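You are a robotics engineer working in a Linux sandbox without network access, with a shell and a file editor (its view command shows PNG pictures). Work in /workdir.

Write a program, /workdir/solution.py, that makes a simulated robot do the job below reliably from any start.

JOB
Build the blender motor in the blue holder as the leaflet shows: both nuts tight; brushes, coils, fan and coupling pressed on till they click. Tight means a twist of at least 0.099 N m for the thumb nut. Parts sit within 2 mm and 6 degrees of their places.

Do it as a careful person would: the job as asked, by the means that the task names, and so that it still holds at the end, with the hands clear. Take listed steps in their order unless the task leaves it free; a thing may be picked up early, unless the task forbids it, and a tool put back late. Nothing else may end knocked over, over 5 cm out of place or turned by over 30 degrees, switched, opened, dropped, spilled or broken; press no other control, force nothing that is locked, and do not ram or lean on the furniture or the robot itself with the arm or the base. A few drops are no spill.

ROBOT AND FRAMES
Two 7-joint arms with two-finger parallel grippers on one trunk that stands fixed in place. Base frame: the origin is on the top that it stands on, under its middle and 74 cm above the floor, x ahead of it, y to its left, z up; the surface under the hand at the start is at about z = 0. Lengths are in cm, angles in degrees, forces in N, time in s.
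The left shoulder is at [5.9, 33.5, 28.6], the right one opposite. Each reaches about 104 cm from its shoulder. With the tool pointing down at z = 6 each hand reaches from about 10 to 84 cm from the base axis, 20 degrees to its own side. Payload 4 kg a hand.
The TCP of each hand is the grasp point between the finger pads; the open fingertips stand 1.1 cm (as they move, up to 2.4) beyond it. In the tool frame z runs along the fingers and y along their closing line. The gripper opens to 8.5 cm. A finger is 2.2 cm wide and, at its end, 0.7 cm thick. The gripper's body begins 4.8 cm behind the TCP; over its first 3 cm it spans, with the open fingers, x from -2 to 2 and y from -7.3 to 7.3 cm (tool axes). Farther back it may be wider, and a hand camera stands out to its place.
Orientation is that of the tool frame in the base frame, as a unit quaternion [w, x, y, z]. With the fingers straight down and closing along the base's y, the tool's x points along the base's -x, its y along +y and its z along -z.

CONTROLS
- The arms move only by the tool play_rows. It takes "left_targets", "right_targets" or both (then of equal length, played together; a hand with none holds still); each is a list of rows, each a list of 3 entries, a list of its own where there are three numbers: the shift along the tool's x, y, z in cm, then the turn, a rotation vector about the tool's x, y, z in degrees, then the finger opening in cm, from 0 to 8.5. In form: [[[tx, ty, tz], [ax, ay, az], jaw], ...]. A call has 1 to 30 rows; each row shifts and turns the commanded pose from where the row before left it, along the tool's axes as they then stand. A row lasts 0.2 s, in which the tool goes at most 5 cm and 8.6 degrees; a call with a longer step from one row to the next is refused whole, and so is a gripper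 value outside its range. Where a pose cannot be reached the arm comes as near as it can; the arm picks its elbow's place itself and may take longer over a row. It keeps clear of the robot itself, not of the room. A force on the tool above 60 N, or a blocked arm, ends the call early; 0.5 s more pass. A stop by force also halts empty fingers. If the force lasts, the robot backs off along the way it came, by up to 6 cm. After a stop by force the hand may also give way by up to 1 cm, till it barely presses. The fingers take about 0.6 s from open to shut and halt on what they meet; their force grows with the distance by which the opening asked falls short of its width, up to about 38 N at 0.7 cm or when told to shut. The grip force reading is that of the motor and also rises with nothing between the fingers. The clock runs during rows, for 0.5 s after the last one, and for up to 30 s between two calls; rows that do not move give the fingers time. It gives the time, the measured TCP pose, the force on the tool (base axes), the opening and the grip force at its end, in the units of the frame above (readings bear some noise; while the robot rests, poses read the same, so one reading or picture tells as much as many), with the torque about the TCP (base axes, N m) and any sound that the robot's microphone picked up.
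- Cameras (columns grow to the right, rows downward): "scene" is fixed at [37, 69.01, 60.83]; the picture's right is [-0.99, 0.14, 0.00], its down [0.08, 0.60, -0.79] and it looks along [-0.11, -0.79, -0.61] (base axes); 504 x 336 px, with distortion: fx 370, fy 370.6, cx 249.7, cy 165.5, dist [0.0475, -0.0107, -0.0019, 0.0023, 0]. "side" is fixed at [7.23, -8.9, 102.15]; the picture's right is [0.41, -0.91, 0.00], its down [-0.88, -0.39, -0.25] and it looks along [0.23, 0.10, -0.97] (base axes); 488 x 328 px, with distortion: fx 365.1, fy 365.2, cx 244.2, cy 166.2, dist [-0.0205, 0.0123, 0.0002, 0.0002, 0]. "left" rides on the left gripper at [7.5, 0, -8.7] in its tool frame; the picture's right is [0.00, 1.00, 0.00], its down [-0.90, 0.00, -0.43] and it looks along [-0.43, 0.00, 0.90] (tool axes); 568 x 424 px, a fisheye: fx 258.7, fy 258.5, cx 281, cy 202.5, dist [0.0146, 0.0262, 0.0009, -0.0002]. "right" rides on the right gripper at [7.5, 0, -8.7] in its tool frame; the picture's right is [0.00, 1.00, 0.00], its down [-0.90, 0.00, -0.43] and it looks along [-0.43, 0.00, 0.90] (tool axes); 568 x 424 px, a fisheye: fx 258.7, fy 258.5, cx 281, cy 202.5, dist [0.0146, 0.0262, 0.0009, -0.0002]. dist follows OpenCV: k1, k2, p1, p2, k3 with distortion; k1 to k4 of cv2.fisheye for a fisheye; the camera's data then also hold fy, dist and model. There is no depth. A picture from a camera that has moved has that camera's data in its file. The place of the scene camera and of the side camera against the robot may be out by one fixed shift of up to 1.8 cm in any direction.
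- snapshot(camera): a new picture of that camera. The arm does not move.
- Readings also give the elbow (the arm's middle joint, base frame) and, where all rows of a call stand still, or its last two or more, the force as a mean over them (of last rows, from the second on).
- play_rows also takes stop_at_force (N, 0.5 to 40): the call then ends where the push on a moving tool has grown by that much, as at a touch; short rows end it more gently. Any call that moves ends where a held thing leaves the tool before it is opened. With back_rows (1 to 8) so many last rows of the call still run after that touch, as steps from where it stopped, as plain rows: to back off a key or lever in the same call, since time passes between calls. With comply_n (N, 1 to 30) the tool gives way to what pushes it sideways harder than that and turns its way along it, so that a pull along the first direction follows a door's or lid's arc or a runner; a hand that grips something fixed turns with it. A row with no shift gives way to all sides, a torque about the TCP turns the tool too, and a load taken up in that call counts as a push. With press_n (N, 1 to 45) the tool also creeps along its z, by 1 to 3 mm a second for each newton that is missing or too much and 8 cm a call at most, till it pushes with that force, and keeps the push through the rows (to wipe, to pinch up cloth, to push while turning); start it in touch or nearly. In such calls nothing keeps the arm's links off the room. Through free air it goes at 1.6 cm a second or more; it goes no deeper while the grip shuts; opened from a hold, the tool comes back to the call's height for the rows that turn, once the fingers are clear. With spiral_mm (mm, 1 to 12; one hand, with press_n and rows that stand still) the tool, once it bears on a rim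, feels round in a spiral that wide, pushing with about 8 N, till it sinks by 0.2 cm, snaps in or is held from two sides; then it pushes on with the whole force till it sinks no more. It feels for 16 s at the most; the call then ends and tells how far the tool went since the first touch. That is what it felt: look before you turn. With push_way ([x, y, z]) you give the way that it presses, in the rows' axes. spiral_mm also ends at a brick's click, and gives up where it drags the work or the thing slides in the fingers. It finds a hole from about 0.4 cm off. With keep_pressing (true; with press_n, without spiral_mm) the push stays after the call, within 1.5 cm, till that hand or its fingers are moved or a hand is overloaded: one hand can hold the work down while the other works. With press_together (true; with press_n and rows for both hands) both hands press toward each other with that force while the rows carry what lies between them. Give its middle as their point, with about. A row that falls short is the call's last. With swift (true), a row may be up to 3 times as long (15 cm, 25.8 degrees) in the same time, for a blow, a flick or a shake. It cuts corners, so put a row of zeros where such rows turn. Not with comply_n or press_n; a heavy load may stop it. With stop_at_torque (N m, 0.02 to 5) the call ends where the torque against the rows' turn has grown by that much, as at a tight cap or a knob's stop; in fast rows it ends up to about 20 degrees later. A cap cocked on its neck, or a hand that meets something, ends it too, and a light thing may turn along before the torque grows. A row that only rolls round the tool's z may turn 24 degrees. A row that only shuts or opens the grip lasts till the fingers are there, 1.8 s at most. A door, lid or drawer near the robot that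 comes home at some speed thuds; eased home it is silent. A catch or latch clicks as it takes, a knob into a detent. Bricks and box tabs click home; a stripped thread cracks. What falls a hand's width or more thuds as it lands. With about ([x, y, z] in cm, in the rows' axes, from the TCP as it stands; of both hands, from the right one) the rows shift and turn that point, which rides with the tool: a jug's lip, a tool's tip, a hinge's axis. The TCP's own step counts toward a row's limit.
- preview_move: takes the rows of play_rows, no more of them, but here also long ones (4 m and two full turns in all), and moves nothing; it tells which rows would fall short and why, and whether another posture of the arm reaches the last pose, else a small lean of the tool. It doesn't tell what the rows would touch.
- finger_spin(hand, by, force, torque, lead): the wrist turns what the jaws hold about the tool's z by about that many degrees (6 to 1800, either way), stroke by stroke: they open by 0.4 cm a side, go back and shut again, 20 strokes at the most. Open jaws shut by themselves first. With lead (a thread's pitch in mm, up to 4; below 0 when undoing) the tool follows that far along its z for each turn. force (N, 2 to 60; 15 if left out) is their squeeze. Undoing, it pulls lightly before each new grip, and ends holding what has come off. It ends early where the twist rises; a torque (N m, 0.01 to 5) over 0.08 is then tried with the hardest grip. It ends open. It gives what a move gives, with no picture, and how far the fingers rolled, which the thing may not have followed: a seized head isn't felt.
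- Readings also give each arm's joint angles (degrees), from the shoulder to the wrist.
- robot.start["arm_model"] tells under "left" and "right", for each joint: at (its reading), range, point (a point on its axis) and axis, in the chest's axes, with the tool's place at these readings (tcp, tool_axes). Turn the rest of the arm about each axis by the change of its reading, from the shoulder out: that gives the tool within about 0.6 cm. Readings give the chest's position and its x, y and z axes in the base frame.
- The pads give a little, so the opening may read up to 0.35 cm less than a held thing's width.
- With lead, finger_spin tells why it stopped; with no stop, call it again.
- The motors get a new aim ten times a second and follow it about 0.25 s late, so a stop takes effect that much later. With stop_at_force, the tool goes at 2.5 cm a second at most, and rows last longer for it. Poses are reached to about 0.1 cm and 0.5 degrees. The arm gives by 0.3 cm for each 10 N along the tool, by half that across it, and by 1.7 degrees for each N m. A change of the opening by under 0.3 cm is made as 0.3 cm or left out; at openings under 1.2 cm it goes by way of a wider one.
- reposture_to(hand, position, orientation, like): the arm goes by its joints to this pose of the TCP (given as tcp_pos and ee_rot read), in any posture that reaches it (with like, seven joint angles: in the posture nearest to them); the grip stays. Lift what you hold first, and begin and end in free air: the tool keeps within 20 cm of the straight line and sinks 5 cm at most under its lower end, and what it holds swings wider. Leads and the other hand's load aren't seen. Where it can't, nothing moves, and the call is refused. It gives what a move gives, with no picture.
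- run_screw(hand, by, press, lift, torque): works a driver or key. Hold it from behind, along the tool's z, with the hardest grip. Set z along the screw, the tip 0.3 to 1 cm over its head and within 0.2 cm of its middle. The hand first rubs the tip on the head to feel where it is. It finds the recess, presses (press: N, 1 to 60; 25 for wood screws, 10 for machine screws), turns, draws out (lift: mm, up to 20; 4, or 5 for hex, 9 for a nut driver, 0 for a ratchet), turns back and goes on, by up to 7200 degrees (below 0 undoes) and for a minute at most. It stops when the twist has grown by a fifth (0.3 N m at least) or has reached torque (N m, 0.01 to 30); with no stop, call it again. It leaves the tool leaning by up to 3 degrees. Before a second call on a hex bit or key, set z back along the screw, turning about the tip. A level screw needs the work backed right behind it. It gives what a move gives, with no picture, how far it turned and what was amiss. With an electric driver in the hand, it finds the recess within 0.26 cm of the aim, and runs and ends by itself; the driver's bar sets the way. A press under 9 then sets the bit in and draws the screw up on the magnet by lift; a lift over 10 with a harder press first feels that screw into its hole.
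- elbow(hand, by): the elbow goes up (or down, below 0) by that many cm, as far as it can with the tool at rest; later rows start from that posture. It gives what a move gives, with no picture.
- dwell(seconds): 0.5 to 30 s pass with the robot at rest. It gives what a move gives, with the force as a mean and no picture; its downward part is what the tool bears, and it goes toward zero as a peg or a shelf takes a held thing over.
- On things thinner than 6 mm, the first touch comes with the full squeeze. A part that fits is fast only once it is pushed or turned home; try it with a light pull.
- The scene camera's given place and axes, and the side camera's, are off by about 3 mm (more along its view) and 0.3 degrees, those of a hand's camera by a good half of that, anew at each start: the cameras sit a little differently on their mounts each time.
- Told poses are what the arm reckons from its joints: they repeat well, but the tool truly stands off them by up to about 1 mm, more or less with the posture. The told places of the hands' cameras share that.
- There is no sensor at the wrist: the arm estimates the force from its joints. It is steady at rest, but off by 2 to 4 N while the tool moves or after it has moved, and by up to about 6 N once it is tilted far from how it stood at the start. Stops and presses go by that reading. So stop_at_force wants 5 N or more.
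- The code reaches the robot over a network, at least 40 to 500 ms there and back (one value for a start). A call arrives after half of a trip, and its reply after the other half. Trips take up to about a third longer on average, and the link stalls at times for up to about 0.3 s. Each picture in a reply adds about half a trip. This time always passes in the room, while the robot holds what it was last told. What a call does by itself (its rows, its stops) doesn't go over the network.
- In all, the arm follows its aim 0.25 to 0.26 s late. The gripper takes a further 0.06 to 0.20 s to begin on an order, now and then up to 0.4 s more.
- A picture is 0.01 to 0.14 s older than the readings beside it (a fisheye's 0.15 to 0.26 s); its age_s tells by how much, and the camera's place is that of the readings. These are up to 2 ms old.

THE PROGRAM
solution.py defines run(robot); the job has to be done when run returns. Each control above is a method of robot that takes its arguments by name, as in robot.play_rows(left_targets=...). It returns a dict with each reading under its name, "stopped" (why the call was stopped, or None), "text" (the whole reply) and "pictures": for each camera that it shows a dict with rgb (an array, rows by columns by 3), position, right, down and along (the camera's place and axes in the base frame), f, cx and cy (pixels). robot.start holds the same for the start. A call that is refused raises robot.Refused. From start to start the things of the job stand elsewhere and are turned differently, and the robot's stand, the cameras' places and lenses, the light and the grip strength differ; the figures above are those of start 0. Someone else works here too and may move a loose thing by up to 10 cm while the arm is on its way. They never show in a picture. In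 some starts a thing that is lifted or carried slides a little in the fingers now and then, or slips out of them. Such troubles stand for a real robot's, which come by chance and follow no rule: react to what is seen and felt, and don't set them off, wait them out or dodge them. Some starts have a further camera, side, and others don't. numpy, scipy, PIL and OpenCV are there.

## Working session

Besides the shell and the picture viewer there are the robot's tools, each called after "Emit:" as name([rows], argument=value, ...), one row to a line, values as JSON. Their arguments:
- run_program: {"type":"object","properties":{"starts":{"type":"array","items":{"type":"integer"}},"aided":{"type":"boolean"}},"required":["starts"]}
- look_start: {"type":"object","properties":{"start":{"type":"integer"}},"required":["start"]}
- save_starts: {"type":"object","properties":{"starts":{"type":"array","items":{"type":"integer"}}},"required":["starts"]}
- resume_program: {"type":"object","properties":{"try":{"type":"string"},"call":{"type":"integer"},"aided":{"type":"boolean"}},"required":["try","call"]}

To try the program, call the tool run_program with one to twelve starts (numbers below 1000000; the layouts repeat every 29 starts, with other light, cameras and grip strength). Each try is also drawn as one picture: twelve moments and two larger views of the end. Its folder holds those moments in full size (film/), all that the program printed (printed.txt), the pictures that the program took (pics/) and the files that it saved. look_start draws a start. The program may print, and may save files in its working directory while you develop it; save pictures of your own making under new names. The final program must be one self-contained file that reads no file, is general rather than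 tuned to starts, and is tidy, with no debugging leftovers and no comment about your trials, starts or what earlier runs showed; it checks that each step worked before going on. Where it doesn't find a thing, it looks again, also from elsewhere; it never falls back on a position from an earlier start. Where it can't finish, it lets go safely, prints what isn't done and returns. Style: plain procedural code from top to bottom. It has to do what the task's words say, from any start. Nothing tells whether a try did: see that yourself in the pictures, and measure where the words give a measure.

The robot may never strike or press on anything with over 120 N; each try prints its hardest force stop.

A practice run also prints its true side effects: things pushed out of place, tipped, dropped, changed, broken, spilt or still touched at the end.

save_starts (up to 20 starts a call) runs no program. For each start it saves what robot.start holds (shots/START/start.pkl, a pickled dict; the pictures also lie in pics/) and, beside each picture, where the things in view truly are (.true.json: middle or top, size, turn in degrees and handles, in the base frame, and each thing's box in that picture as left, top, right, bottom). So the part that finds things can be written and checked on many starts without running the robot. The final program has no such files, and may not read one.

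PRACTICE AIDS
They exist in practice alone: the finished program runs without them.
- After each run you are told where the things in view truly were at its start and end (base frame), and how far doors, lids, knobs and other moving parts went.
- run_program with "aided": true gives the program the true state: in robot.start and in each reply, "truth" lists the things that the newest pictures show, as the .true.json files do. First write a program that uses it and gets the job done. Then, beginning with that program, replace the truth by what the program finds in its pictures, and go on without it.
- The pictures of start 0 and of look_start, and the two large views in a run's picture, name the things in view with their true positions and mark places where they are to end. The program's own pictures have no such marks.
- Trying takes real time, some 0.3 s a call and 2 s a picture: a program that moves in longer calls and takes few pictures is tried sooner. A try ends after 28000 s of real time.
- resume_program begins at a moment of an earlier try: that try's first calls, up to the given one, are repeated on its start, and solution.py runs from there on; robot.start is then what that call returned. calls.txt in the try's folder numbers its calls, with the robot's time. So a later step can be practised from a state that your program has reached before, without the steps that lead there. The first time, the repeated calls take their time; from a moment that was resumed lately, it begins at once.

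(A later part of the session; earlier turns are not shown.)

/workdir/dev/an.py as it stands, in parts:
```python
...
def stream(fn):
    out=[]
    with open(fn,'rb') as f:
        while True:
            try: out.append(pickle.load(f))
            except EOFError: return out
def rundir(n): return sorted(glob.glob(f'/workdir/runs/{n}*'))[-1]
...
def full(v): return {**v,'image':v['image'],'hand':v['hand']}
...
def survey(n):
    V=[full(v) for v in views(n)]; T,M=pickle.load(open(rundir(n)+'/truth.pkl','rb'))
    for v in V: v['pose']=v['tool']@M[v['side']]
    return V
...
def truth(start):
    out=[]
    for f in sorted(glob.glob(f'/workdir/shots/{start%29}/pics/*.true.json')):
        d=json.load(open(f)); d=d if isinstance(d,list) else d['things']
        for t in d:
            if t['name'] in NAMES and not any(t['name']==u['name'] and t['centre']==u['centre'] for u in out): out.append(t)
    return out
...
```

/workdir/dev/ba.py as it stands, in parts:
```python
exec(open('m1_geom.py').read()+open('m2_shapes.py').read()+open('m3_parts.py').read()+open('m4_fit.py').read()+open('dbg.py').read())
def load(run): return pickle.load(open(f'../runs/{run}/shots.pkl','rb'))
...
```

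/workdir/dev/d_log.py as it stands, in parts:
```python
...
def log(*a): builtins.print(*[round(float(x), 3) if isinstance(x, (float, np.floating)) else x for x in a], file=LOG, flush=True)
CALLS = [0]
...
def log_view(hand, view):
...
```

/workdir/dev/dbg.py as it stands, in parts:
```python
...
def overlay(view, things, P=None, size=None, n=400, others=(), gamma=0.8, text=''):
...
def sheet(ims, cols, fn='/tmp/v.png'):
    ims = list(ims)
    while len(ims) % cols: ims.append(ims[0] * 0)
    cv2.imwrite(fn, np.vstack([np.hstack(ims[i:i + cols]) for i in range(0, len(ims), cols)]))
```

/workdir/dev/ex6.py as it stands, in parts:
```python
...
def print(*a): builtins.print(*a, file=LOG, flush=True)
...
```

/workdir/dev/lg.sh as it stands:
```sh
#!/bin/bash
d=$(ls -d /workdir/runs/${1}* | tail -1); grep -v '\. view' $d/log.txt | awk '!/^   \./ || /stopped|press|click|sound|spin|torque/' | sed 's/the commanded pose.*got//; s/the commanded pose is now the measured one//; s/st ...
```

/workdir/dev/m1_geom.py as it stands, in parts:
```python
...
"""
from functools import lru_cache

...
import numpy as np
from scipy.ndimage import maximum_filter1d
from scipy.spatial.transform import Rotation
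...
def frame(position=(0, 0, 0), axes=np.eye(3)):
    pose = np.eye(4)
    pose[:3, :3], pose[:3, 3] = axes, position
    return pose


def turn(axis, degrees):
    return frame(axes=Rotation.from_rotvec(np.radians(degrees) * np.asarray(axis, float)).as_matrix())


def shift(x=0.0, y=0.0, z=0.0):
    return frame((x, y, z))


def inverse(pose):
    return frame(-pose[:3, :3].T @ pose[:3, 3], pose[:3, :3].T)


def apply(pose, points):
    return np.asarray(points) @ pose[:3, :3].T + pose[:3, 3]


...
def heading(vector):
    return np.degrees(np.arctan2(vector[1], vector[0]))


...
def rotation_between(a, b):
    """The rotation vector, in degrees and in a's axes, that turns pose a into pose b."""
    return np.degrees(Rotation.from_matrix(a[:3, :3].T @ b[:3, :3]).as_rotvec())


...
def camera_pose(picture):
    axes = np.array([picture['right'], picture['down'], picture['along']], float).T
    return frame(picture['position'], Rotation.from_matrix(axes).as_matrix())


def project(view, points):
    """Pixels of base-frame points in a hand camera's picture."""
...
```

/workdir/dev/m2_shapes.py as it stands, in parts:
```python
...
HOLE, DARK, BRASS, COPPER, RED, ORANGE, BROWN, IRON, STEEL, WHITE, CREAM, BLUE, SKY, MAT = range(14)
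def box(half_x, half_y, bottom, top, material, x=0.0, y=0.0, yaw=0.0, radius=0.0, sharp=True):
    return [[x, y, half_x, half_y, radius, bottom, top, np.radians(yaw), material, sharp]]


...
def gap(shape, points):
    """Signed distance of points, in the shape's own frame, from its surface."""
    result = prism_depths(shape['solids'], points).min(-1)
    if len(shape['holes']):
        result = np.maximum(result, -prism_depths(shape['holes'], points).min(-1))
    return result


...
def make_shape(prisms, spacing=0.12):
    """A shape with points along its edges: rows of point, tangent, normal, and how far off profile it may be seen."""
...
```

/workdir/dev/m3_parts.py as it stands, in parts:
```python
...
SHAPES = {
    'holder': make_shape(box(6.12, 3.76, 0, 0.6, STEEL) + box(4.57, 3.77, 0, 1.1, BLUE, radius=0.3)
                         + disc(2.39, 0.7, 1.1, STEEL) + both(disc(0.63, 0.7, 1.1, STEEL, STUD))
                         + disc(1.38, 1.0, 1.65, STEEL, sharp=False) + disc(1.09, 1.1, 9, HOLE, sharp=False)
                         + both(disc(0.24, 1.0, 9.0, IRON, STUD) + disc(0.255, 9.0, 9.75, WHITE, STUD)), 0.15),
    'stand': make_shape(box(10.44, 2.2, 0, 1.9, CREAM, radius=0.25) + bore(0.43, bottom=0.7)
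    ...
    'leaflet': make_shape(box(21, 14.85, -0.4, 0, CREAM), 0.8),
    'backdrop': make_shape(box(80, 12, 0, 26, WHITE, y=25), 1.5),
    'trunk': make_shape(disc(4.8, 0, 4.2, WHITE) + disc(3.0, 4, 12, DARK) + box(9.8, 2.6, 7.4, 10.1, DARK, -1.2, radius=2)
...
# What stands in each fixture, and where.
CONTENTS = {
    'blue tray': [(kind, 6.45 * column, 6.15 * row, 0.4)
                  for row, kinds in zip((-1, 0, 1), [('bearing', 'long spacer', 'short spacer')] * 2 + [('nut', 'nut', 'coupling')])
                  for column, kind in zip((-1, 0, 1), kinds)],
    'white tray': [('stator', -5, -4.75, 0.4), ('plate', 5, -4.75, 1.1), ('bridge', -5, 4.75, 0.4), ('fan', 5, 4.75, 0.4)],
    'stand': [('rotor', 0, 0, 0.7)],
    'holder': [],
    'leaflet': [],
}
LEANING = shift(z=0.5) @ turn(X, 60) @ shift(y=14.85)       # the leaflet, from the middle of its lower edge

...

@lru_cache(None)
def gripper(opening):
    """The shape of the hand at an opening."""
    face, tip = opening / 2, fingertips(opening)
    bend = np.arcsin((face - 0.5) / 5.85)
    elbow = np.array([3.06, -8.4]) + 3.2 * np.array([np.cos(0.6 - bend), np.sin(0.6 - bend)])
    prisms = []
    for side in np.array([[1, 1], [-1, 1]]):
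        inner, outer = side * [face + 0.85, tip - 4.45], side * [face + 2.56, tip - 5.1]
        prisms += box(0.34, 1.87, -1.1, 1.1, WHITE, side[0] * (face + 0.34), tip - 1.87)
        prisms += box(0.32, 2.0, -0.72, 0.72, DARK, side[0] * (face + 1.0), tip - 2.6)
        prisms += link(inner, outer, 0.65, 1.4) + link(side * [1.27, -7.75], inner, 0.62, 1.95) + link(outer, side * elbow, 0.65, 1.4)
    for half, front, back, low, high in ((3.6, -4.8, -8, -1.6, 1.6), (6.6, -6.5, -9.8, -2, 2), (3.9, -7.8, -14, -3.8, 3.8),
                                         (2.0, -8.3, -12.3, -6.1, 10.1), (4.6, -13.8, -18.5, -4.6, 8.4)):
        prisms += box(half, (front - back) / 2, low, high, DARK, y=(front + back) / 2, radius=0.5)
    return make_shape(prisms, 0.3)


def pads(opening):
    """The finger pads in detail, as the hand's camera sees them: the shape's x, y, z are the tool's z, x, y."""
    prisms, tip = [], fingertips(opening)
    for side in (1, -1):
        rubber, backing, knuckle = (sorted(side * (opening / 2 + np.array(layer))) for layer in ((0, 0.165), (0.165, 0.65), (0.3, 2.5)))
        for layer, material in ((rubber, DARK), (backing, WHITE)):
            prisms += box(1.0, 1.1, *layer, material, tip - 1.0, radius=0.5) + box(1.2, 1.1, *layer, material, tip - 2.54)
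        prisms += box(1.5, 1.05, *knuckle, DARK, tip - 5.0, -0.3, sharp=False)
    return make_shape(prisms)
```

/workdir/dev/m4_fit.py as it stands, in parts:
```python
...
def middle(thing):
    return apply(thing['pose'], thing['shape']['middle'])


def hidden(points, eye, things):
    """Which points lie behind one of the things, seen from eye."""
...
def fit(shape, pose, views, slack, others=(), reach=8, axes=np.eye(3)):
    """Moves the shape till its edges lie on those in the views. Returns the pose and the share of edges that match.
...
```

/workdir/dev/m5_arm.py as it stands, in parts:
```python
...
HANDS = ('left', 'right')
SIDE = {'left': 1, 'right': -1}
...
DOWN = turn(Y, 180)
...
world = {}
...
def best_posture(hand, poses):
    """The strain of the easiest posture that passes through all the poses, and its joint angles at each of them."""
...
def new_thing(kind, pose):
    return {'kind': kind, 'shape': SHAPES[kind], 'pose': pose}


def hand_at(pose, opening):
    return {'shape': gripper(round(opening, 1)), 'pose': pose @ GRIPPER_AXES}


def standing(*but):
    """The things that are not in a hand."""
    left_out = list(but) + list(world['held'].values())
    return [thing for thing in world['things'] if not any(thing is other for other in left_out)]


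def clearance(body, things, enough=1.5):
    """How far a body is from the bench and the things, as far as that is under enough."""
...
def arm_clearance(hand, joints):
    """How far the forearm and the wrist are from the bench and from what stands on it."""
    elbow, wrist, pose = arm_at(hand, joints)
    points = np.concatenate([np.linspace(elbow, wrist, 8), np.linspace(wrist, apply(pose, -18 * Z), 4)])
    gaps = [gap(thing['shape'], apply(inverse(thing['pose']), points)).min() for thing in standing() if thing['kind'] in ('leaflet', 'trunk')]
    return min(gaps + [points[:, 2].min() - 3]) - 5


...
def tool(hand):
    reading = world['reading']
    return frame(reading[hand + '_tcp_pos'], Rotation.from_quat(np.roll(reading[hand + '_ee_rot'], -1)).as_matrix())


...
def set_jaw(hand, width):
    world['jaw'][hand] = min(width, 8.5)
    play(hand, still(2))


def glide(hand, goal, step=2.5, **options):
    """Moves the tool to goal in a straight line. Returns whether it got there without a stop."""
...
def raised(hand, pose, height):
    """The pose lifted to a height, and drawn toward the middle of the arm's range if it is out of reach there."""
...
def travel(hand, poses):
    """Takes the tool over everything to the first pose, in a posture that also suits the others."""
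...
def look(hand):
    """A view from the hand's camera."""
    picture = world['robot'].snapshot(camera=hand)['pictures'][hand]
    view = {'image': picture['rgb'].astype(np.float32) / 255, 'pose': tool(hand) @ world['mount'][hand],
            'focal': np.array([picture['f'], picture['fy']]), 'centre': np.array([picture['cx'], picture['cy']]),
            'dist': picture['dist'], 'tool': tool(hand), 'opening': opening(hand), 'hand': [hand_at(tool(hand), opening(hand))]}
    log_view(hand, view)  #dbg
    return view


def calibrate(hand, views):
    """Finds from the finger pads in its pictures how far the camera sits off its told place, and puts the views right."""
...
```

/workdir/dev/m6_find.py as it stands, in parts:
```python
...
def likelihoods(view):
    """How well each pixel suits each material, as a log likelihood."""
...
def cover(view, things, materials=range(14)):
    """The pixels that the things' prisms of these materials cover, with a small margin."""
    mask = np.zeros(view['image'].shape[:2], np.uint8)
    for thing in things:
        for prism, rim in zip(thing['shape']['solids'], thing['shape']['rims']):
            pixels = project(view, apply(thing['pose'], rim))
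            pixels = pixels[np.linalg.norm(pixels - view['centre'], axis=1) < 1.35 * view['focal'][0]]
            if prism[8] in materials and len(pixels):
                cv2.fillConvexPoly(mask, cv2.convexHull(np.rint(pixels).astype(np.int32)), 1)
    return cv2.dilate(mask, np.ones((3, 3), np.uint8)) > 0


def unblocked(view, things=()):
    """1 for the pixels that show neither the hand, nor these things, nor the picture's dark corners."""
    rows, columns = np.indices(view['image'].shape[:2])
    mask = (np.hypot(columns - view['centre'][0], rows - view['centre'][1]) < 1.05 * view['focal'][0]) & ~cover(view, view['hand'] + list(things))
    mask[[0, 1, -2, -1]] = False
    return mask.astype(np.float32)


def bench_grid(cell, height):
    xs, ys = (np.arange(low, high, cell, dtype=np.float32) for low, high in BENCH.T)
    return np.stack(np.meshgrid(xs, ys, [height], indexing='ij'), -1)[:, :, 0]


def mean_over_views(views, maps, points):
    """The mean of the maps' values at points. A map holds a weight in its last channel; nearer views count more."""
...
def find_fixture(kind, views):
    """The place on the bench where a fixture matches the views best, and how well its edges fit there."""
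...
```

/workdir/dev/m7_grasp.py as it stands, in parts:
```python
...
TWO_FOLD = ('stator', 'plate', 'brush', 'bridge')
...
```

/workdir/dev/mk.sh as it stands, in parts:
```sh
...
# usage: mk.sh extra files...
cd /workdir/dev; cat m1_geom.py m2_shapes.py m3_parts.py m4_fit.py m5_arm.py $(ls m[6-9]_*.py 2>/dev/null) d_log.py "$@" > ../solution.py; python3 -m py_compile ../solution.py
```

View /tmp/v.png

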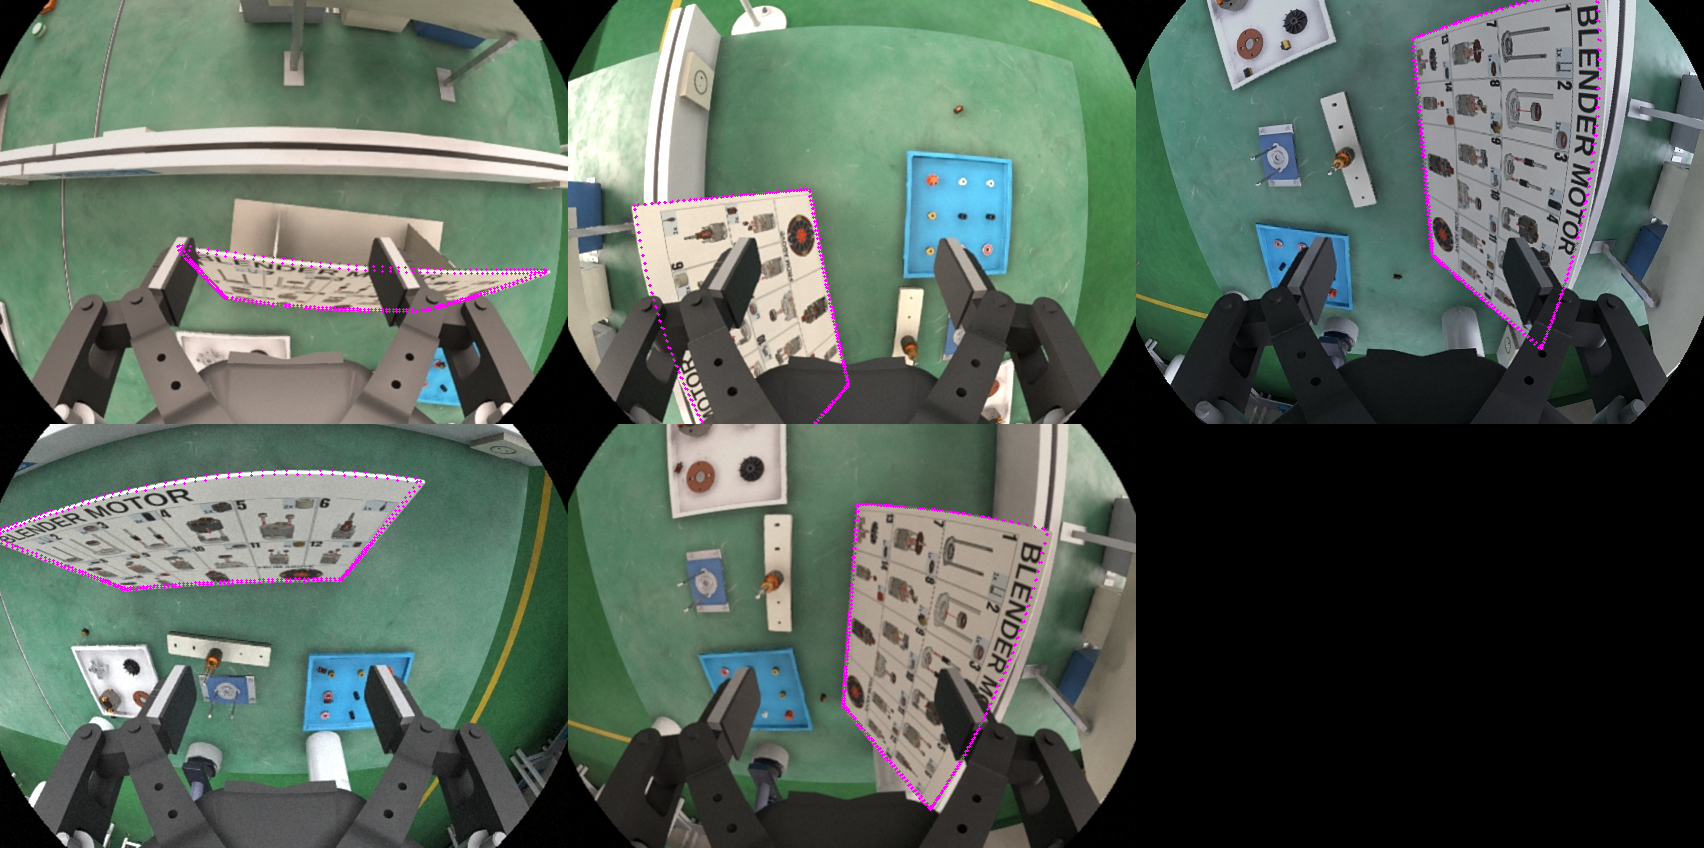

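```bash
cd /workdir/dev
python3 - <<'E'
s=open('m6_find.py').read()
s=s.rstrip('\n')+'''


def evidence(view, things):
    """For each material, by how much it explains each pixel better than the mat and the things do: from -1 to 1."""
    suits = likelihoods(view)
    known = np.maximum(suits[MAT], suits.max(0) - 3)
    for material in range(DARK, MAT):
        known = np.where(cover(view, things, [material]), np.maximum(known, suits[material]), known)
    return np.clip((suits - known) / 2, -1, 1) * view['unblocked']


def likely_spots(kinds, views):
    """The spots where the views show something of these kinds' colours that no known thing explains, the clearest first."""
    cell, things = 0.3, standing()
    materials = np.unique(np.concatenate([SHAPES[kind]['solids'][:, 8] for kind in kinds])).astype(int)
    maps = [np.dstack([evidence(view, things)[materials].max(0), view['unblocked']]) for view in views]
    grids = np.array([bench_grid(cell, height) for height in (0.6, 1.2, 1.9)])
    size = max(0.3, 0.3 * SHAPES[kinds[0]]['reach']) / cell
    scores = np.array([cv2.GaussianBlur(mean_over_views(views, maps, grid)[..., 0], (0, 0), size) for grid in grids])
    peaks = (scores == maximum_filter(scores, (5, 7, 7))) & (scores > -0.2)
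    spots, scores = grids[peaks], scores[peaks]
    free = np.all([gap(thing['shape'], apply(inverse(thing['pose']), spots)) > 0.3 for thing in things if thing['kind'] in BULKY], 0)
    return [(spots[index], scores[index]) for index in np.argsort(-scores) if free[index]]


'''
open('m6_find.py','w').write(s)
s=open('m1_geom.py').read().replace('import maximum_filter1d','import maximum_filter, maximum_filter1d'); open('m1_geom.py','w').write(s)
s=open('m3_parts.py').read().replace("make_shape(box(80, 12, 0, 26, WHITE, y=25), 1.5)","make_shape(box(110, 40, 0, 26, WHITE, y=63), 3.0)")
s=s.replace("LEANING = ","BULKY = ('trunk', 'leaflet', 'backdrop')\nLEANING = ")
open('m3_parts.py','w').write(s)
E
cat > c5.py <<'E'
exec(open('an.py').read()); import time
def settle(V):
    world['things']=[new_thing('trunk',frame())]; world['held']=dict.fromkeys(HANDS)
    for v in V: v['unblocked']=unblocked(v)
    for k in ('leaflet','blue tray','white tray','stand','holder'):
        p,q=find_fixture(k,V); world['things'].append(new_thing(k,p))
        if k=='leaflet':
            for v in V: v['unblocked']=unblocked(v,world['things'][-1:])
            foot=p@inverse(LEANING); world['things'].append(new_thing('backdrop',frame(foot[:3,3])@turn(Z,90*round(heading(foot[:3,0])/90))))
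        for name,*place in CONTENTS[k]:
            t=new_thing(name,p@shift(*place)); old=t['pose']
            t['pose'],q=fit(t['shape'],old,V,[0.2,0.2,0.03,0,0,3 if name in TWO_FOLD else 0],[u for u in world['things'] if u['kind']!='backdrop'],4)
            world['things'].append(t); t['q']=q; t['moved']=(inverse(old)@t['pose'])[:2,3]
if __name__=='__main__':
  for n,s in (('021',29),('022_start32',32),('022_start34',34),('022_start41',41),('022_start56',56)):
    V=survey(n); T=truth(s); t0=time.time(); settle(V)
    print(s,' '.join('%s %.2f/%.2f'%(t['kind'][:5],t['q'],min([np.linalg.norm((u['centre']-middle(t))[:2]) for u in T]+[9])) for t in world['things'] if 'q' in t))
    t1=time.time(); S=likely_spots(['brush','coil'],V); print('time',t1-t0,time.time()-t1)
    for p,sc in S[:8]:
        u=min(T,key=lambda u:np.linalg.norm(u['centre']-p)); print('  ',p,round(sc,2),u['name'],np.array(u['centre'])-p)
E
python3 c5.py
```

```text
29 beari 0.66/0.03 long  0.65/0.14 short 0.66/0.12 beari 0.57/0.07 long  0.59/0.06 short 0.70/0.21 nut 0.68/0.17 nut 0.72/0.19 coupl 0.67/6.31 stato 0.63/0.14 plate 0.66/0.10 bridg 0.60/0.15 fan 0.58/9.00 rotor 0.64/0.23
time 5.6253814697265625 0.5458090305328369
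   [ 9.1 23.2  0.6] 0.79 carbon brush [-0.3  0.3  0. ]
   [10.6  1.6  0.6] 0.65 choke coil [-0.3 -0.1  0. ]
   [ 35.2 -23.    1.9] 0.64 carbon brush [-0.  -0.4 -0.1]
   [-12.8 -12.5   1.9] 0.63 choke coil [23.1 14.  -1.3]
   [15.7 12.7  0.6] 0.63 choke coil [0.2 0.1 0. ]
   [-12.5  20.8   1.9] 0.62 carbon brush [21.3  2.7 -1.3]
   [-14.   -8.    1.9] 0.59 choke coil [24.3  9.5 -1.3]
   [-9.5 23.5  1.9] 0.59 carbon brush [18.3  0.  -1.3]
32 beari 0.75/0.02 long  0.70/0.08 short 0.75/0.14 beari 0.76/0.04 long  0.69/0.03 short 0.74/0.07 nut 0.70/0.03 nut 0.75/0.06 coupl 0.63/6.22 stato 0.75/0.03 plate 0.68/0.05 bridg 0.60/0.03 fan 0.63/9.00 rotor 0.63/0.04
time 5.225725412368774 0.5888869762420654
   [54.1 -5.6  0.6] 0.82 carbon brush [-0.   0.2  0. ]
   [ 49.  -23.3   0.6] 0.79 carbon brush [-0.1  0.5  0. ]
   [36.7  8.5  0.6] 0.67 choke coil [0.1 0.2 0. ]
   [91.  -7.7  0.6] 0.65 choke coil [-0.  -0.1  0. ]
   [ 51.4 -60.5   1.9] 0.49 carbon brush [-2.5 37.7 -1.3]
   [ 61.6 -62.    1.2] 0.47 carbon brush [-12.7  39.2  -0.6]
   [ 51.1 -62.    0.6] 0.46 carbon brush [-2.2 39.2  0. ]
   [ 76.6 -59.9   1.9] 0.46 short spacer [-0.3 46.1 -1. ]
34 beari 0.55/0.19 long  0.52/0.35 short 0.66/0.23 beari 0.59/0.17 long  0.60/0.20 short 0.63/0.28 nut 0.66/0.27 nut 0.71/0.19 coupl 0.51/4.87 stato 0.58/0.34 plate 0.56/0.21 bridg 0.55/0.28 fan 0.49/4.68 rotor 0.58/0.26
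time 5.433760166168213 0.6329357624053955
   [70.6  1.   0.6] 0.76 carbon brush [-0.2  0.   0.4]
   [17.2 61.9  1.9] 0.59 short spacer [ -0.3 -50.5  -1. ]
   [13.6 61.6  1.9] 0.59 short spacer [  3.3 -50.2  -1. ]
   [ 9.1 48.4  1.9] 0.59 short spacer [  7.8 -37.   -1. ]
   [20.5 -1.4  0.6] 0.59 choke coil [-0.1  0.1  0.4]
   [23.5 61.9  1.9] 0.59 short spacer [ -6.6 -50.5  -1. ]
   [ 5.2 59.8  1.9] 0.58 short spacer [ 11.7 -48.4  -1. ]
   [13.6 57.7  1.2] 0.58 short spacer [  3.3 -46.3  -0.3]
41 beari 0.69/0.32 long  0.72/0.30 short 0.72/0.26 beari 0.69/0.36 long  0.73/0.32 short 0.77/0.27 nut 0.73/0.33 nut 0.73/0.37 coupl 0.68/6.19 stato 0.57/0.26 plate 0.62/0.25 bridg 0.54/0.19 fan 0.54/9.00 rotor 0.67/0.22
time 6.050981521606445 0.6298179626464844
   [39.4 23.8  1.2] 0.75 carbon brush [ 0.1  0.  -0.6]
   [ 57.1 -22.7   1.9] 0.63 wound rotor [-21.2  13.4   4.8]
   [-13.1  -9.2   0.6] 0.59 shaft bearing [ 30.5 -23.1   0.2]
   [-14.  -16.7   1.2] 0.59 shaft bearing [ 31.4 -15.6  -0.4]
   [-14.  -14.3   1.2] 0.58 shaft bearing [ 31.4 -18.   -0.4]
   [-12.8 -14.3   1.9] 0.58 shaft bearing [ 30.2 -18.   -1.1]
   [-11.3   9.1   1.2] 0.55 carbon brush [24.  16.6 -0.4]
   [-10.4  12.1   1.9] 0.55 carbon brush [23.1 13.6 -1.1]
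56 beari 0.66/0.17 long  0.73/0.28 short 0.79/0.27 beari 0.67/0.20 long  0.74/0.17 short 0.74/0.20 nut 0.73/0.17 nut 0.73/0.16 coupl 0.64/6.01 stato 0.72/0.20 plate 0.71/0.21 bridg 0.60/0.21 fan 0.63/9.00 rotor 0.63/0.21
time 5.673657178878784 0.6110982894897461
   [88.3 -2.3  0.6] 0.76 carbon brush [-0.3 -0.4  0. ]
   [ 85.9 -14.3   0.6] 0.75 carbon brush [ 0.2 -0.2  0. ]
   [ 22.9 -16.1   0.6] 0.68 choke coil [-0.  -0.2  0. ]
   [-14.   12.1   1.9] 0.56 short spacer [30.6 -7.8 -1. ]
   [-14.    7.9   1.9] 0.56 short spacer [30.6 -3.6 -1. ]
   [-14.  -32.6   1.9] 0.49 choke coil [36.9 16.3 -1.3]
   [72.1  8.5  1.2] 0.48 choke coil [ 0.1 -0.4 -0.2]
   [41.2 61.9  1.2] 0.47 shaft bearing [-11.6 -56.3  -0.4]
```

```bash
cd /workdir/dev; python3 - <<'E'
s=open('m6_find.py').read()
old=s[s.index("    scores = np.array([cv2.GaussianBlur(mean_over"):s.index("    spots, scores = grids[peaks]")]
new='''    layers = [mean_over_views(views, maps, grid)[..., 0] for grid in grids]
    scores = np.array([cv2.GaussianBlur(layer, (0, 0), size) - cv2.GaussianBlur(layer, (0, 0), 4 * size) for layer in layers])
    peaks = (scores == maximum_filter(scores, (5, 7, 7))) & (scores > 0.3)
'''
open('m6_find.py','w').write(s.replace(old,new))
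E
python3 c5.py | grep -v beari\ ; python3 - <<'E'
import os; os.chdir('/workdir/dev')
exec(open('an.py').read())
for s in (29,32,34,41,56): print(s,[(t['name'][-5:],t['centre']) for t in truth(s) if t['name'][-4:] in('rush','coil')])
E
```

```text
time 5.863232135772705 0.5931305885314941
   [ 9.1 23.2  0.6] 1.36 carbon brush [-0.3  0.3  0. ]
   [10.6  1.6  0.6] 1.3 choke coil [-0.3 -0.1  0. ]
   [16.  12.7  1.2] 1.29 choke coil [-0.1  0.1 -0.6]
   [ 35.2 -23.    1.9] 1.27 carbon brush [-0.  -0.4 -0.1]
   [ 41.2 -24.5   1.9] 0.55 thumb nut [-0.2 -0.1 -0.8]
   [ 38.8 -30.5   1.9] 0.54 thumb nut [-0.2 -0.2 -0.8]
   [-9.5 40.9  1.2] 0.52 carbon brush [ 18.3 -17.4  -0.6]
   [ 36.1 -36.8   1.9] 0.47 short spacer [-5.7  2.4 -1. ]
time 5.315534591674805 0.584658145904541
   [54.1 -5.6  0.6] 1.41 carbon brush [-0.   0.2  0. ]
   [ 49.  -23.3   0.6] 1.38 carbon brush [-0.1  0.5  0. ]
   [36.7  8.5  0.6] 1.33 choke coil [0.1 0.2 0. ]
   [91.  -7.7  0.6] 1.23 choke coil [-0.  -0.1  0. ]
   [63.7 -1.1  1.2] 0.67 thumb nut [-0.   0.1 -0.1]
   [70.3 -1.1  1.2] 0.66 thumb nut [-0.1 -0.1 -0.1]
   [ 18.4 -23.3   1.9] 0.61 wound stator [0.2 2.  0.6]
   [76.6 -1.4  1.9] 0.56 short spacer [-0.1 -6.2 -1. ]
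time 5.165986061096191 0.5822398662567139
   [70.6  1.   0.6] 1.33 carbon brush [-0.2  0.   0.4]
   [20.5 -1.4  0.6] 1.19 choke coil [-0.1  0.1  0.4]
   [67.   9.4  0.6] 1.17 carbon brush [-0.2 -0.1  0.6]
   [ 21.7 -17.3   0.6] 1.16 choke coil [-0.2 -0.1  0. ]
   [81.7 13.   1.2] 0.8 wound stator [-0.  -2.1  1.3]
   [-14.  -32.9   1.9] 0.66 choke coil [35.5 15.5 -1.3]
   [-14.    7.6   1.9] 0.64 short spacer [30.3 -2.4 -1. ]
   [-14.   12.4   1.9] 0.62 short spacer [30.9 -1.  -1. ]
time 5.580604553222656 0.550161600112915
   [39.4 23.8  1.2] 1.38 carbon brush [ 0.1  0.  -0.6]
   [ 30.7 -30.2   1.2] 1.16 choke coil [-0.   0.  -0.2]
   [13.  25.9  1.2] 0.99 carbon brush [-0.3 -0.2 -0.4]
   [ 22.  -32.3   0.6] 0.99 choke coil [-0.  -0.3  0.4]
   [ 29.8 -38.9   1.2] 0.58 thumb nut [-0.1 -0.1 -0.1]
   [ 29.8 -32.3   1.2] 0.54 thumb nut [-0.  -0.2 -0.1]
   [63.1 54.7  1.2] 0.53 carbon brush [-23.6 -30.9  -0.6]
   [57.7 54.7  1.2] 0.51 carbon brush [-18.2 -30.9  -0.6]
time 5.277327060699463 0.5582473278045654
   [ 22.9 -16.1   0.6] 1.34 choke coil [-0.  -0.2  0. ]
   [ 85.9 -14.3   0.6] 1.28 carbon brush [ 0.2 -0.2  0. ]
   [88.3 -2.3  0.6] 1.27 carbon brush [-0.3 -0.4  0. ]
   [72.1  8.2  1.2] 1.14 choke coil [ 0.1 -0.1 -0.2]
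   [80.2  4.9  0.6] 0.77 wound stator [-0.7 -1.4  1.9]
   [-14.  -32.6   1.9] 0.71 choke coil [36.9 16.3 -1.3]
   [-14.   12.4   1.9] 0.71 short spacer [30.6 -8.1 -1. ]
   [61.9 -9.2  1.2] 0.7 wound rotor [-11.1  -0.6   5.5]
29 [('brush', [35.2, -23.4, 1.8]), (' coil', [15.9, 12.8, 0.6]), ('brush', [8.8, 23.5, 0.6]), (' coil', [10.3, 1.5, 0.6])]
32 [('brush', [48.9, -22.8, 0.6]), (' coil', [91.0, -7.8, 0.6]), ('brush', [54.1, -5.4, 0.6]), (' coil', [36.8, 8.7, 0.6])]
34 [('brush', [70.4, 1.0, 1.0]), (' coil', [20.4, -1.3, 1.0]), ('brush', [66.8, 9.3, 1.2]), (' coil', [21.5, -17.4, 0.6])]
41 [('brush', [12.7, 25.7, 0.8]), (' coil', [22.0, -32.6, 1.0]), ('brush', [39.5, 23.8, 0.6]), (' coil', [30.7, -30.2, 1.0])]
56 [('brush', [88.0, -2.7, 0.6]), (' coil', [72.2, 8.1, 1.0]), ('brush', [86.1, -14.5, 0.6]), (' coil', [22.9, -16.3, 0.6])]
```

```bash
cd /workdir/dev; python3 - <<'E'
s=open('m6_find.py').read()
s=s.replace("    return [(spots[index], scores[index]) for index in np.argsort(-scores) if free[index]]","    return [spots[index] for index in np.argsort(-scores) if free[index]]")
s=s.rstrip('\n')+'''


@lru_cache(None)
def facets(kind):
    """Some points on a part's faces, their materials, directions all round, and how much each point shows toward each of these."""
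    shape, random = SHAPES[kind], np.random.default_rng(0)
    rows = shape['faces'][random.permutation(len(shape['faces']))[:240]]
    height, yaw = np.linspace(-0.99, 0.99, 100), 2.4 * np.arange(100)
    ways = np.column_stack([np.sqrt(1 - height ** 2) * np.cos(yaw), np.sqrt(1 - height ** 2) * np.sin(yaw), height])
    shown = np.array([np.maximum(rows[:, 3:6] @ way, 0) * ~hidden(rows[:, :3], 50 * way, [new_thing(kind, np.eye(4))]) for way in ways])
    return rows[:, :3].astype(np.float32), rows[:, 6].astype(int), ways, shown / shown.sum(1).mean()


def colour_match(kind, poses, views, maps):
    """How well the views' evidence speaks for a part at each of the poses: from about -1 to 1."""
    (points, materials, ways, shown), total = facets(kind), 0
    spread = points @ poses[:, :3, :3].transpose(0, 2, 1) + poses[:, None, :3, 3]
    for view, values in zip(views, maps):
        toward_eye = ((view['pose'][:3, 3] - spread.mean(1))[:, None] @ poses[:, :3, :3])[:, 0]
        pixels = np.clip(np.rint(project(view, spread)), 0, np.array(values.shape[:0:-1]) - 1).astype(int)
        total += (values[materials, pixels[..., 1], pixels[..., 0]] * shown[(toward_eye @ ways.T).argmax(1)]).sum(1)
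    return total / len(views)


def best_match(kind, attitude, spot, views, maps):
    """The pose near a spot, and about in this attitude, at which a part's colours match best."""
    shape, random = SHAPES[kind], np.random.default_rng(0)
    centres = spot + 0.35 * shape['reach'] * random.normal(size=(300, 3))
    turns = Rotation.from_rotvec(random.uniform(-np.pi, np.pi, (300, 1)) * Z)
    for spread in (1, 0.7, 0.5, 0.35, 0.25, 0.15):
        poses = np.tile(np.eye(4), (300, 1, 1))
        poses[:, :3, :3] = turns.as_matrix() @ attitude[:3, :3]
        poses[:, :3, 3] = centres - poses[:, :3, :3] @ shape['middle']
        scores = colour_match(kind, poses, views, maps) + 0.1 * turns.apply(Z)[:, 2]
        parents = np.repeat(np.argsort(-scores)[:15], 20)
        noise = spread * random.normal(size=(300, 6)) * (np.arange(300) % 20 > 0)[:, None]
        centres, turns = centres[parents] + 0.15 * shape['reach'] * noise[:, :3], Rotation.from_rotvec(0.3 * noise[:, 3:]) * turns[parents]
    return poses[scores.argmax()]


def recognise(kinds, spot, views):
    """The part of one of these kinds that close views show at a spot, or None."""
    things, best, part = standing(), 0.0, None
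    maps = [evidence(view, things) for view in views]
    for kind in kinds:
        for attitude in ATTITUDES:
            pose, quality = fit(SHAPES[kind], best_match(kind, attitude, spot, views, maps), views, [0.07] * 3 + [4] * 3, things, 4)
            match = colour_match(kind, pose[None], views, maps)[0]
            log('   ?', kind, np.round(pose[2, :3], 2), apply(pose, SHAPES[kind]['middle']), 'match', match, 'q', quality)  #dbg
            if match + quality > best:
                best, part = match + quality, new_thing(kind, pose)
    return part


'''
open('m6_find.py','w').write(s)
s=open('m3_parts.py').read()
s=s.replace("BULKY = ","ATTITUDES = [np.eye(4), turn(Y, 90), turn(X, 90), turn(X, 180)]       # the ways in which a part can lie\nBULKY = ")
open('m3_parts.py','w').write(s)
s=open('m5_arm.py').read()
s=s.replace("if thing['kind'] in ('leaflet', 'trunk')]","if thing['kind'] in BULKY]")
s=s.replace("    log_view(hand, view)  #dbg","    view['unblocked'] = unblocked(view, [thing for thing in standing() if thing['kind'] == 'leaflet'])\n    log_view(hand, view)  #dbg")
open('m5_arm.py','w').write(s)
s=open('m4_fit.py').read()
s=s.replace("    for thing in things:\n        shape, offset, to_local","    for thing in things:\n        if thing.get('kind') == 'backdrop':\n            continue\n        shape, offset, to_local")
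open('m4_fit.py','w').write(s)
E
cat > m8_look.py <<'E'
# ---------------------------------------------------------------- looking for things

STATIONS = [(20, 22, 0), (36, 14, 0), (54, 22, 0), (70, 14, 25)]       # ahead, aside and tilt of the tool for a survey


def survey(stations, height):
    """Views of the whole bench, for each hand."""
    views = {hand: [] for hand in HANDS}
    for hand in HANDS:
        set_jaw(hand, 8.5)
        for ahead, aside, tilt in stations:
            travel(hand, [shift(ahead, aside * SIDE[hand], height) @ turn(Y, -tilt) @ turn(Z, 180) @ DOWN])
            views[hand].append(look(hand))
    return views


def refit(thing, views, slack, reach=8):
    """Corrects a thing's pose if its edges show in the views. Returns whether they do."""
    pose, quality = fit(thing['shape'], thing['pose'], views, slack, standing(thing), reach)
    log('fit', thing['kind'], [v['id'] for v in views], pose[:3, 3], 'moved', (pose - thing['pose'])[:3, 3], rotation_between(thing['pose'], pose), 'q', quality)  #dbg
    if quality > 0.35:
        thing['pose'] = pose
    return quality > 0.35


def find_fixtures(views):
    """Finds the leaflet, the trays, the stand and the holder, and the parts that stand in them."""
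    for kind in CONTENTS:
        pose, quality = find_fixture(kind, views)
        world['things'].append(new_thing(kind, pose))
        if kind == 'leaflet':
            foot = pose @ inverse(LEANING)
            for view in views:
                view['unblocked'] = unblocked(view, world['things'][-1:])
            world['things'].append(new_thing('backdrop', frame(foot[:3, 3]) @ turn(Z, 90 * round(heading(foot[:3, 0]) / 90))))
        for name, *place in CONTENTS[kind]:
            part = new_thing(name, pose @ shift(*place))
            if refit(part, views, [0.2, 0.2, 0.03, 0, 0, 3 * (name in TWO_FOLD)], 4):
                world['things'].append(part)


def vantage(spot):
    """A hand, and three poses of it from which its camera sees a spot closely and from different sides."""
    options, things = [], standing()
    for hand, depth, yaw, tilt in product(HANDS, (15, 20, 26, 33), range(0, 360, 30), (0, 20, -20, 35)):
        poses = [frame(spot) @ turn(Z, yaw) @ turn(Y, tilt) @ DOWN @ frame(-world['mount'][hand][:3, 3] - depth * np.array(way))
                 for way in ((-0.4, 0.5, 1), (0.15, 0, 1.1), (-0.4, -0.5, 1))]
        strain, joints = best_posture(hand, poses)
        options.append((strain + 0.4 * depth + 0.05 * abs(tilt), hand, poses, joints))
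    best = 99, None, None
    for cost, hand, poses, joints in sorted(options, key=lambda option: option[0]):
        if cost >= best[0]:
            break
        cost += 4 * sum(hidden(spot[None] + 0.5 * Z, (pose @ world['mount'][hand])[:3, 3], things)[0] for pose in poses)
        if cost < best[0] and all(clearance(hand_at(pose, 8.5), things) > 1.2 and arm_clearance(hand, angles) > 1 for pose, angles in zip(poses, joints)):
            best = cost, hand, poses
    log('vantage', spot, best[:2])  #dbg
    return best[1:]


def inspect(kinds, spot):
    """Looks closely at a spot for a part of one of these kinds, and notes it if it is there."""
    hand, poses = vantage(spot)
    if hand is None:
        return None
    views = []
    set_jaw(hand, 8.5)
    for index in range(len(poses)):
        travel(hand, poses[index:])
        views.append(look(hand))
    for thing in standing():
        if thing['kind'] not in BULKY and gap(thing['shape'], apply(inverse(thing['pose']), spot)) < 3:
            refit(thing, views, [0.15, 0.15, 0.05, 0, 0, 0.5], 6)
    log_inspect(kinds, spot, views)  #dbg
    part = recognise(kinds, spot, views)
    if part is not None:
        world['things'].append(part)
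    return part


E
cat >> d_log.py <<'E'
def log_inspect(kinds, spot, views):
    with open('inspect.pkl', 'ab') as f: pickle.dump((kinds, spot, [v['id'] for v in views], [(t['kind'], t['pose']) for t in standing()]), f)
E
sed -i 's/^from functools import lru_cache/from functools import lru_cache\nfrom itertools import product/' m1_geom.py
python3 - <<'E'
s=open('/workdir/dev/m3_parts.py').read()
s=s.replace("CONTENTS = {\n","CONTENTS = {\n    'leaflet': [],\n").replace("    'holder': [],\n    'leaflet': [],\n","    'holder': [],\n")
open('/workdir/dev/m3_parts.py','w').write(s)
E
cat > e5.py <<'E'
def begin(robot):
    world.update(robot=robot, reading=robot.start, held=dict.fromkeys(HANDS), jaw=dict.fromkeys(HANDS, 8.5), mount={}, things=[new_thing('trunk', frame())])
    for h in HANDS: world['mount'][h] = inverse(tool(h)) @ camera_pose(robot.start['pictures'][h])
    world['aim'] = {h: tool(h) for h in HANDS}
    for h in HANDS:
        glide(h, raised(h, tool(h), 42), 4)
    V = survey(STATIONS, 36)
    for h in HANDS: calibrate(h, V[h])
    pickle.dump(([], world['mount']), open('truth.pkl', 'wb'))
    V = V['left'] + V['right']
    find_fixtures(V)
    for spot in likely_spots(['brush', 'coil'], V)[:5]:
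        inspect(['brush', 'coil'], spot)
def save(): pickle.dump({k: v for k, v in world.items() if k != 'robot'}, open('world%d.pkl' % CALLS[0], 'wb'))
def run(robot):
    begin(robot); save()
E
./mk.sh e5.py
```

```text
(no output)
```

Emit:
run_program(starts=[0,5])

```text
start 0: the program ran to its end; ended at 186 s after 69 calls; force stops 0; side effects: none; picture: runs/023_start0/film.png
truly, at the start (base frame, cm): wound stator middle [30.7, 28.4, 2.5], turned -88.0 degrees; wound rotor middle [34.5, -0.9, 6.7], turned -100.0 degrees; brush plate middle [31.1, 18.4, 1.3], turned -88.0 degrees; bridge bracket middle [40.2, 28.7, 1.6], turned -88.0 degrees; shaft bearing middle [29.5, -20.1, 0.8], turned -112.0 degrees; long spacer middle [27.1, -26.1, 1.4], turned -112.0 degrees; short spacer middle [24.7, -32.1, 0.9], turned -112.0 degrees; shaft bearing middle [35.2, -22.4, 0.8], turned -112.0 degrees; long spacer middle [32.8, -28.4, 1.4], turned -112.0 degrees; short spacer middle [30.4, -34.4, 0.9], turned -112.0 degrees; thumb nut middle [41.0, -24.6, 1.1], turned -112.0 degrees; carbon brush middle [35.2, -23.4, 1.8], turned -96.0 degrees; choke coil middle [15.9, 12.8, 0.6], turned 3.0 degrees; thumb nut middle [38.6, -30.7, 1.1], turned -112.0 degrees; carbon brush middle [8.8, 23.5, 0.6], turned 125.0 degrees; choke coil middle [10.3, 1.5, 0.6], turned -176.0 degrees
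truly, at the end (base frame, cm): wound stator middle [30.7, 28.4, 2.5], turned -88.0 degrees; wound rotor middle [34.5, -0.9, 6.7], turned -100.0 degrees; brush plate middle [31.1, 18.4, 1.3], turned -88.0 degrees; bridge bracket middle [40.2, 28.7, 1.6], turned -88.0 degrees; shaft bearing middle [29.5, -20.1, 0.8], turned -112.0 degrees; long spacer middle [27.1, -26.1, 1.4], turned -112.0 degrees; short spacer middle [24.7, -32.1, 0.9], turned -112.0 degrees; shaft bearing middle [35.2, -22.4, 0.8], turned -112.0 degrees; long spacer middle [32.8, -28.4, 1.4], turned -112.0 degrees; short spacer middle [30.4, -34.4, 0.9], turned -112.0 degrees; thumb nut middle [38.2, -28.2, 1.1], turned -111.0 degrees; carbon brush middle [35.2, -23.4, 1.8], turned -104.0 degrees; choke coil middle [15.9, 12.8, 0.6], turned 3.0 degrees; thumb nut middle [38.6, -30.7, 1.1], turned -112.0 degrees; carbon brush middle [8.8, 23.5, 0.6], turned 125.0 degrees; choke coil middle [10.3, 1.5, 0.6], turned -176.0 degrees

start 5: the program ran to its end; ended at 168 s after 66 calls; force stops 0; side effects: none; picture: runs/023_start5/film.png
truly, at the start (base frame, cm): wound stator middle [81.7, 10.9, 2.5], turned -165.0 degrees; wound rotor middle [50.4, -9.8, 6.7], turned -167.0 degrees; brush plate middle [72.0, 8.3, 1.3], turned -165.0 degrees; bridge bracket middle [84.1, 1.7, 1.6], turned -165.0 degrees; shaft bearing middle [29.8, 10.1, 0.8], turned 174.0 degrees; long spacer middle [23.4, 10.7, 1.4], turned 174.0 degrees; short spacer middle [16.9, 11.4, 0.9], turned 174.0 degrees; shaft bearing middle [29.2, 3.9, 0.8], turned 174.0 degrees; long spacer middle [22.7, 4.6, 1.4], turned 174.0 degrees; short spacer middle [16.3, 5.2, 0.9], turned 174.0 degrees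; thumb nut middle [28.6, -2.3, 1.1], turned 174.0 degrees; carbon brush middle [70.4, 1.0, 1.0], turned 96.0 degrees; choke coil middle [20.4, -1.3, 1.0], turned 10.0 degrees; thumb nut middle [22.1, -1.6, 1.1], turned 174.0 degrees; carbon brush middle [66.8, 9.3, 1.2], turned 105.0 degrees; choke coil middle [21.5, -17.4, 0.6], turned -100.0 degrees
truly, at the end (base frame, cm): wound stator middle [81.7, 10.9, 2.5], turned -165.0 degrees; wound rotor middle [50.4, -9.8, 6.7], turned -167.0 degrees; brush plate middle [72.0, 8.3, 1.3], turned -165.0 degrees; bridge bracket middle [84.1, 1.7, 1.6], turned -165.0 degrees; shaft bearing middle [29.8, 10.1, 0.8], turned 174.0 degrees; long spacer middle [23.4, 10.7, 1.4], turned 174.0 degrees; short spacer middle [16.9, 11.4, 0.9], turned 174.0 degrees; shaft bearing middle [29.2, 3.9, 0.8], turned 174.0 degrees; long spacer middle [22.7, 4.6, 1.4], turned 174.0 degrees; short spacer middle [16.3, 5.2, 0.9], turned 174.0 degrees; thumb nut middle [23.9, 0.4, 1.1], turned 172.0 degrees; carbon brush middle [70.4, 1.0, 1.0], turned 96.0 degrees; choke coil middle [20.4, -1.3, 1.0], turned 10.0 degrees; thumb nut middle [22.1, -1.6, 1.1], turned 174.0 degrees; carbon brush middle [66.8, 9.3, 1.2], turned 105.0 degrees; choke coil middle [21.5, -17.4, 0.6], turned -100.0 degrees
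```

```bash
cd /workdir/dev; ./lg.sh 023_start0 150 | grep -v '^fit\|calib\|fixture' | head -60
```

```text
vantage [ 35.2 -23.3   1.9] (np.float64(6.163905104436722), 'left')
   ? brush [-0.99  0.09 -0.09] [ 35.13 -23.24   1.72] match 0.546 q 0.566
   ? brush [-1.    0.03  0.02] [ 35.07 -23.18   1.75] match 0.481 q 0.547
   ? brush [-0.98  0.11 -0.16] [ 35.16 -23.28   1.76] match 0.538 q 0.577
   ? brush [-0.96  0.13 -0.23] [ 35.18 -23.31   1.75] match 0.498 q 0.57
   ? coil [0.67 0.51 0.54] [ 35.07 -22.82   1.62] match 0.141 q 0.396
   ? coil [-0.9  -0.33  0.28] [ 35.02 -22.97   1.91] match 0.085 q 0.411
   ? coil [0.14 0.96 0.25] [ 35.   -22.79   1.8 ] match 0.233 q 0.373
   ? coil [ 0.4  -0.7  -0.59] [ 35.27 -23.13   1.82] match 0.118 q 0.35
vantage [ 8.8 23.2  0.6] (np.float64(7.288737720786723), 'right')
   ? brush [-0.88 -0.08  0.47] [ 9.03 23.14  0.69] match 0.452 q 0.407
   ? brush [-1.   -0.07 -0.05] [ 8.87 23.37  0.66] match 0.704 q 0.514
   ? brush [-0.98  0.08 -0.19] [ 8.83 23.45  0.61] match 0.728 q 0.542
   ? brush [-0.95  0.22 -0.23] [ 8.82 23.47  0.55] match 0.622 q 0.472
   ? coil [-0.5   0.55  0.67] [ 8.97 23.31  0.36] match 0.318 q 0.344
   ? coil [-0.84  0.19  0.51] [ 9.01 23.09  0.42] match 0.244 q 0.352
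   ? coil [-0.26  0.79  0.56] [ 8.89 23.1   0.31] match 0.278 q 0.35
   ? coil [ 0.4   0.5  -0.77] [ 8.74 23.38  0.49] match 0.24 q 0.32
vantage [10.3  1.6  0.6] (np.float64(10.303214901009223), 'right')
   ? brush [-0.35 -0.    0.94] [10.44  1.47  0.44] match -0.064 q 0.51
   ? brush [-0.94 -0.09  0.32] [10.48  1.64  0.35] match 0.0 q 0.385
   ? brush [-0.33  0.67  0.66] [10.63  1.52  0.65] match -0.109 q 0.49
   ? brush [-0.32 -0.77 -0.56] [10.42  1.49  0.53] match -0.251 q 0.421
   ? coil [-0.1   0.89  0.44] [10.38  1.53  0.78] match 0.432 q 0.452
   ? coil [-0.97 -0.24 -0.01] [10.26  1.48  0.66] match 0.655 q 0.576
   ? coil [-0.09  1.   -0.01] [10.29  1.49  0.67] match 0.702 q 0.587
   ? coil [ 0.21  0.91 -0.37] [10.07  1.57  0.94] match 0.377 q 0.466
vantage [15.7 12.7  0.6] (np.float64(6.245902358762899), 'right')
   ? brush [ 0.34 -0.22  0.92] [15.73 12.8   0.65] match -0.118 q 0.539
   ? brush [-0.71  0.7   0.1 ] [15.99 12.69  0.48] match -0.023 q 0.342
   ? brush [0.33 0.94 0.13] [16.01 12.67  0.25] match -0.079 q 0.51
   ? brush [ 0.16 -0.85 -0.5 ] [15.99 12.82  0.53] match -0.16 q 0.373
   ? coil [-0.98  0.07  0.2 ] [15.57 12.77  0.55] match 0.645 q 0.5
   ? coil [-0.99 -0.1   0.02] [15.87 12.79  0.64] match 0.786 q 0.576
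   ? coil [ 0.01  1.   -0.08] [15.91 12.79  0.61] match 0.744 q 0.578
   ? coil [-0.98 -0.14 -0.16] [15.94 12.79  0.61] match 0.721 q 0.544
vantage [ 38.8 -30.8   1.2] (np.float64(6.269069213006545), 'left')
   ? brush [ 0.08 -0.28  0.96] [ 38.58 -30.75   0.9 ] match -0.37 q 0.328
   ? brush [-0.35 -0.01  0.94] [ 38.58 -30.39   1.11] match -0.354 q 0.277
   ? brush [-0.    1.   -0.05] [ 38.61 -30.43   0.93] match -0.603 q 0.388
   ? brush [ 0.18 -0.38 -0.91] [ 38.15 -30.42   1.72] match -0.68 q 0.26
   ? coil [ 0.17 -0.2   0.96] [ 38.59 -30.68   1.31] match -0.753 q 0.4
   ? coil [-0.43  0.07  0.9 ] [ 38.42 -30.72   1.3 ] match -0.768 q 0.403
   ? coil [0.4  0.2  0.89] [ 38.14 -30.68   1.53] match -0.698 q 0.31
   ? coil [ 0.29  0.02 -0.96] [ 38.29 -30.44   1.18] match -0.834 q 0.386
```

```bash
cd /workdir/dev; cat >> an.py <<'E'

def inspections(n):
    V=views(n); out=[]
    for kinds,spot,ids,things in stream(rundir(n)+'/inspect.pkl'):
        vs=[full(V[i]) for i in ids]; T=[new_thing(k,p) for k,p in things]
        for v in vs: v['unblocked']=unblocked(v,[t for t in T if t['kind']=='leaflet'])
        out.append((kinds,spot,vs,T))
    return out
E
cat > c6.py <<'E'
exec(open('an.py').read())
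ims=[]
for n in ('023_start0','023_start5'):
  for kinds,spot,vs,T in inspections(n)[:4]:
    ims+=[overlay(v,[],spot,3.6,260) for v in vs]
sheet(ims,6)
E
python3 c6.py
```

```text
(no output)
```

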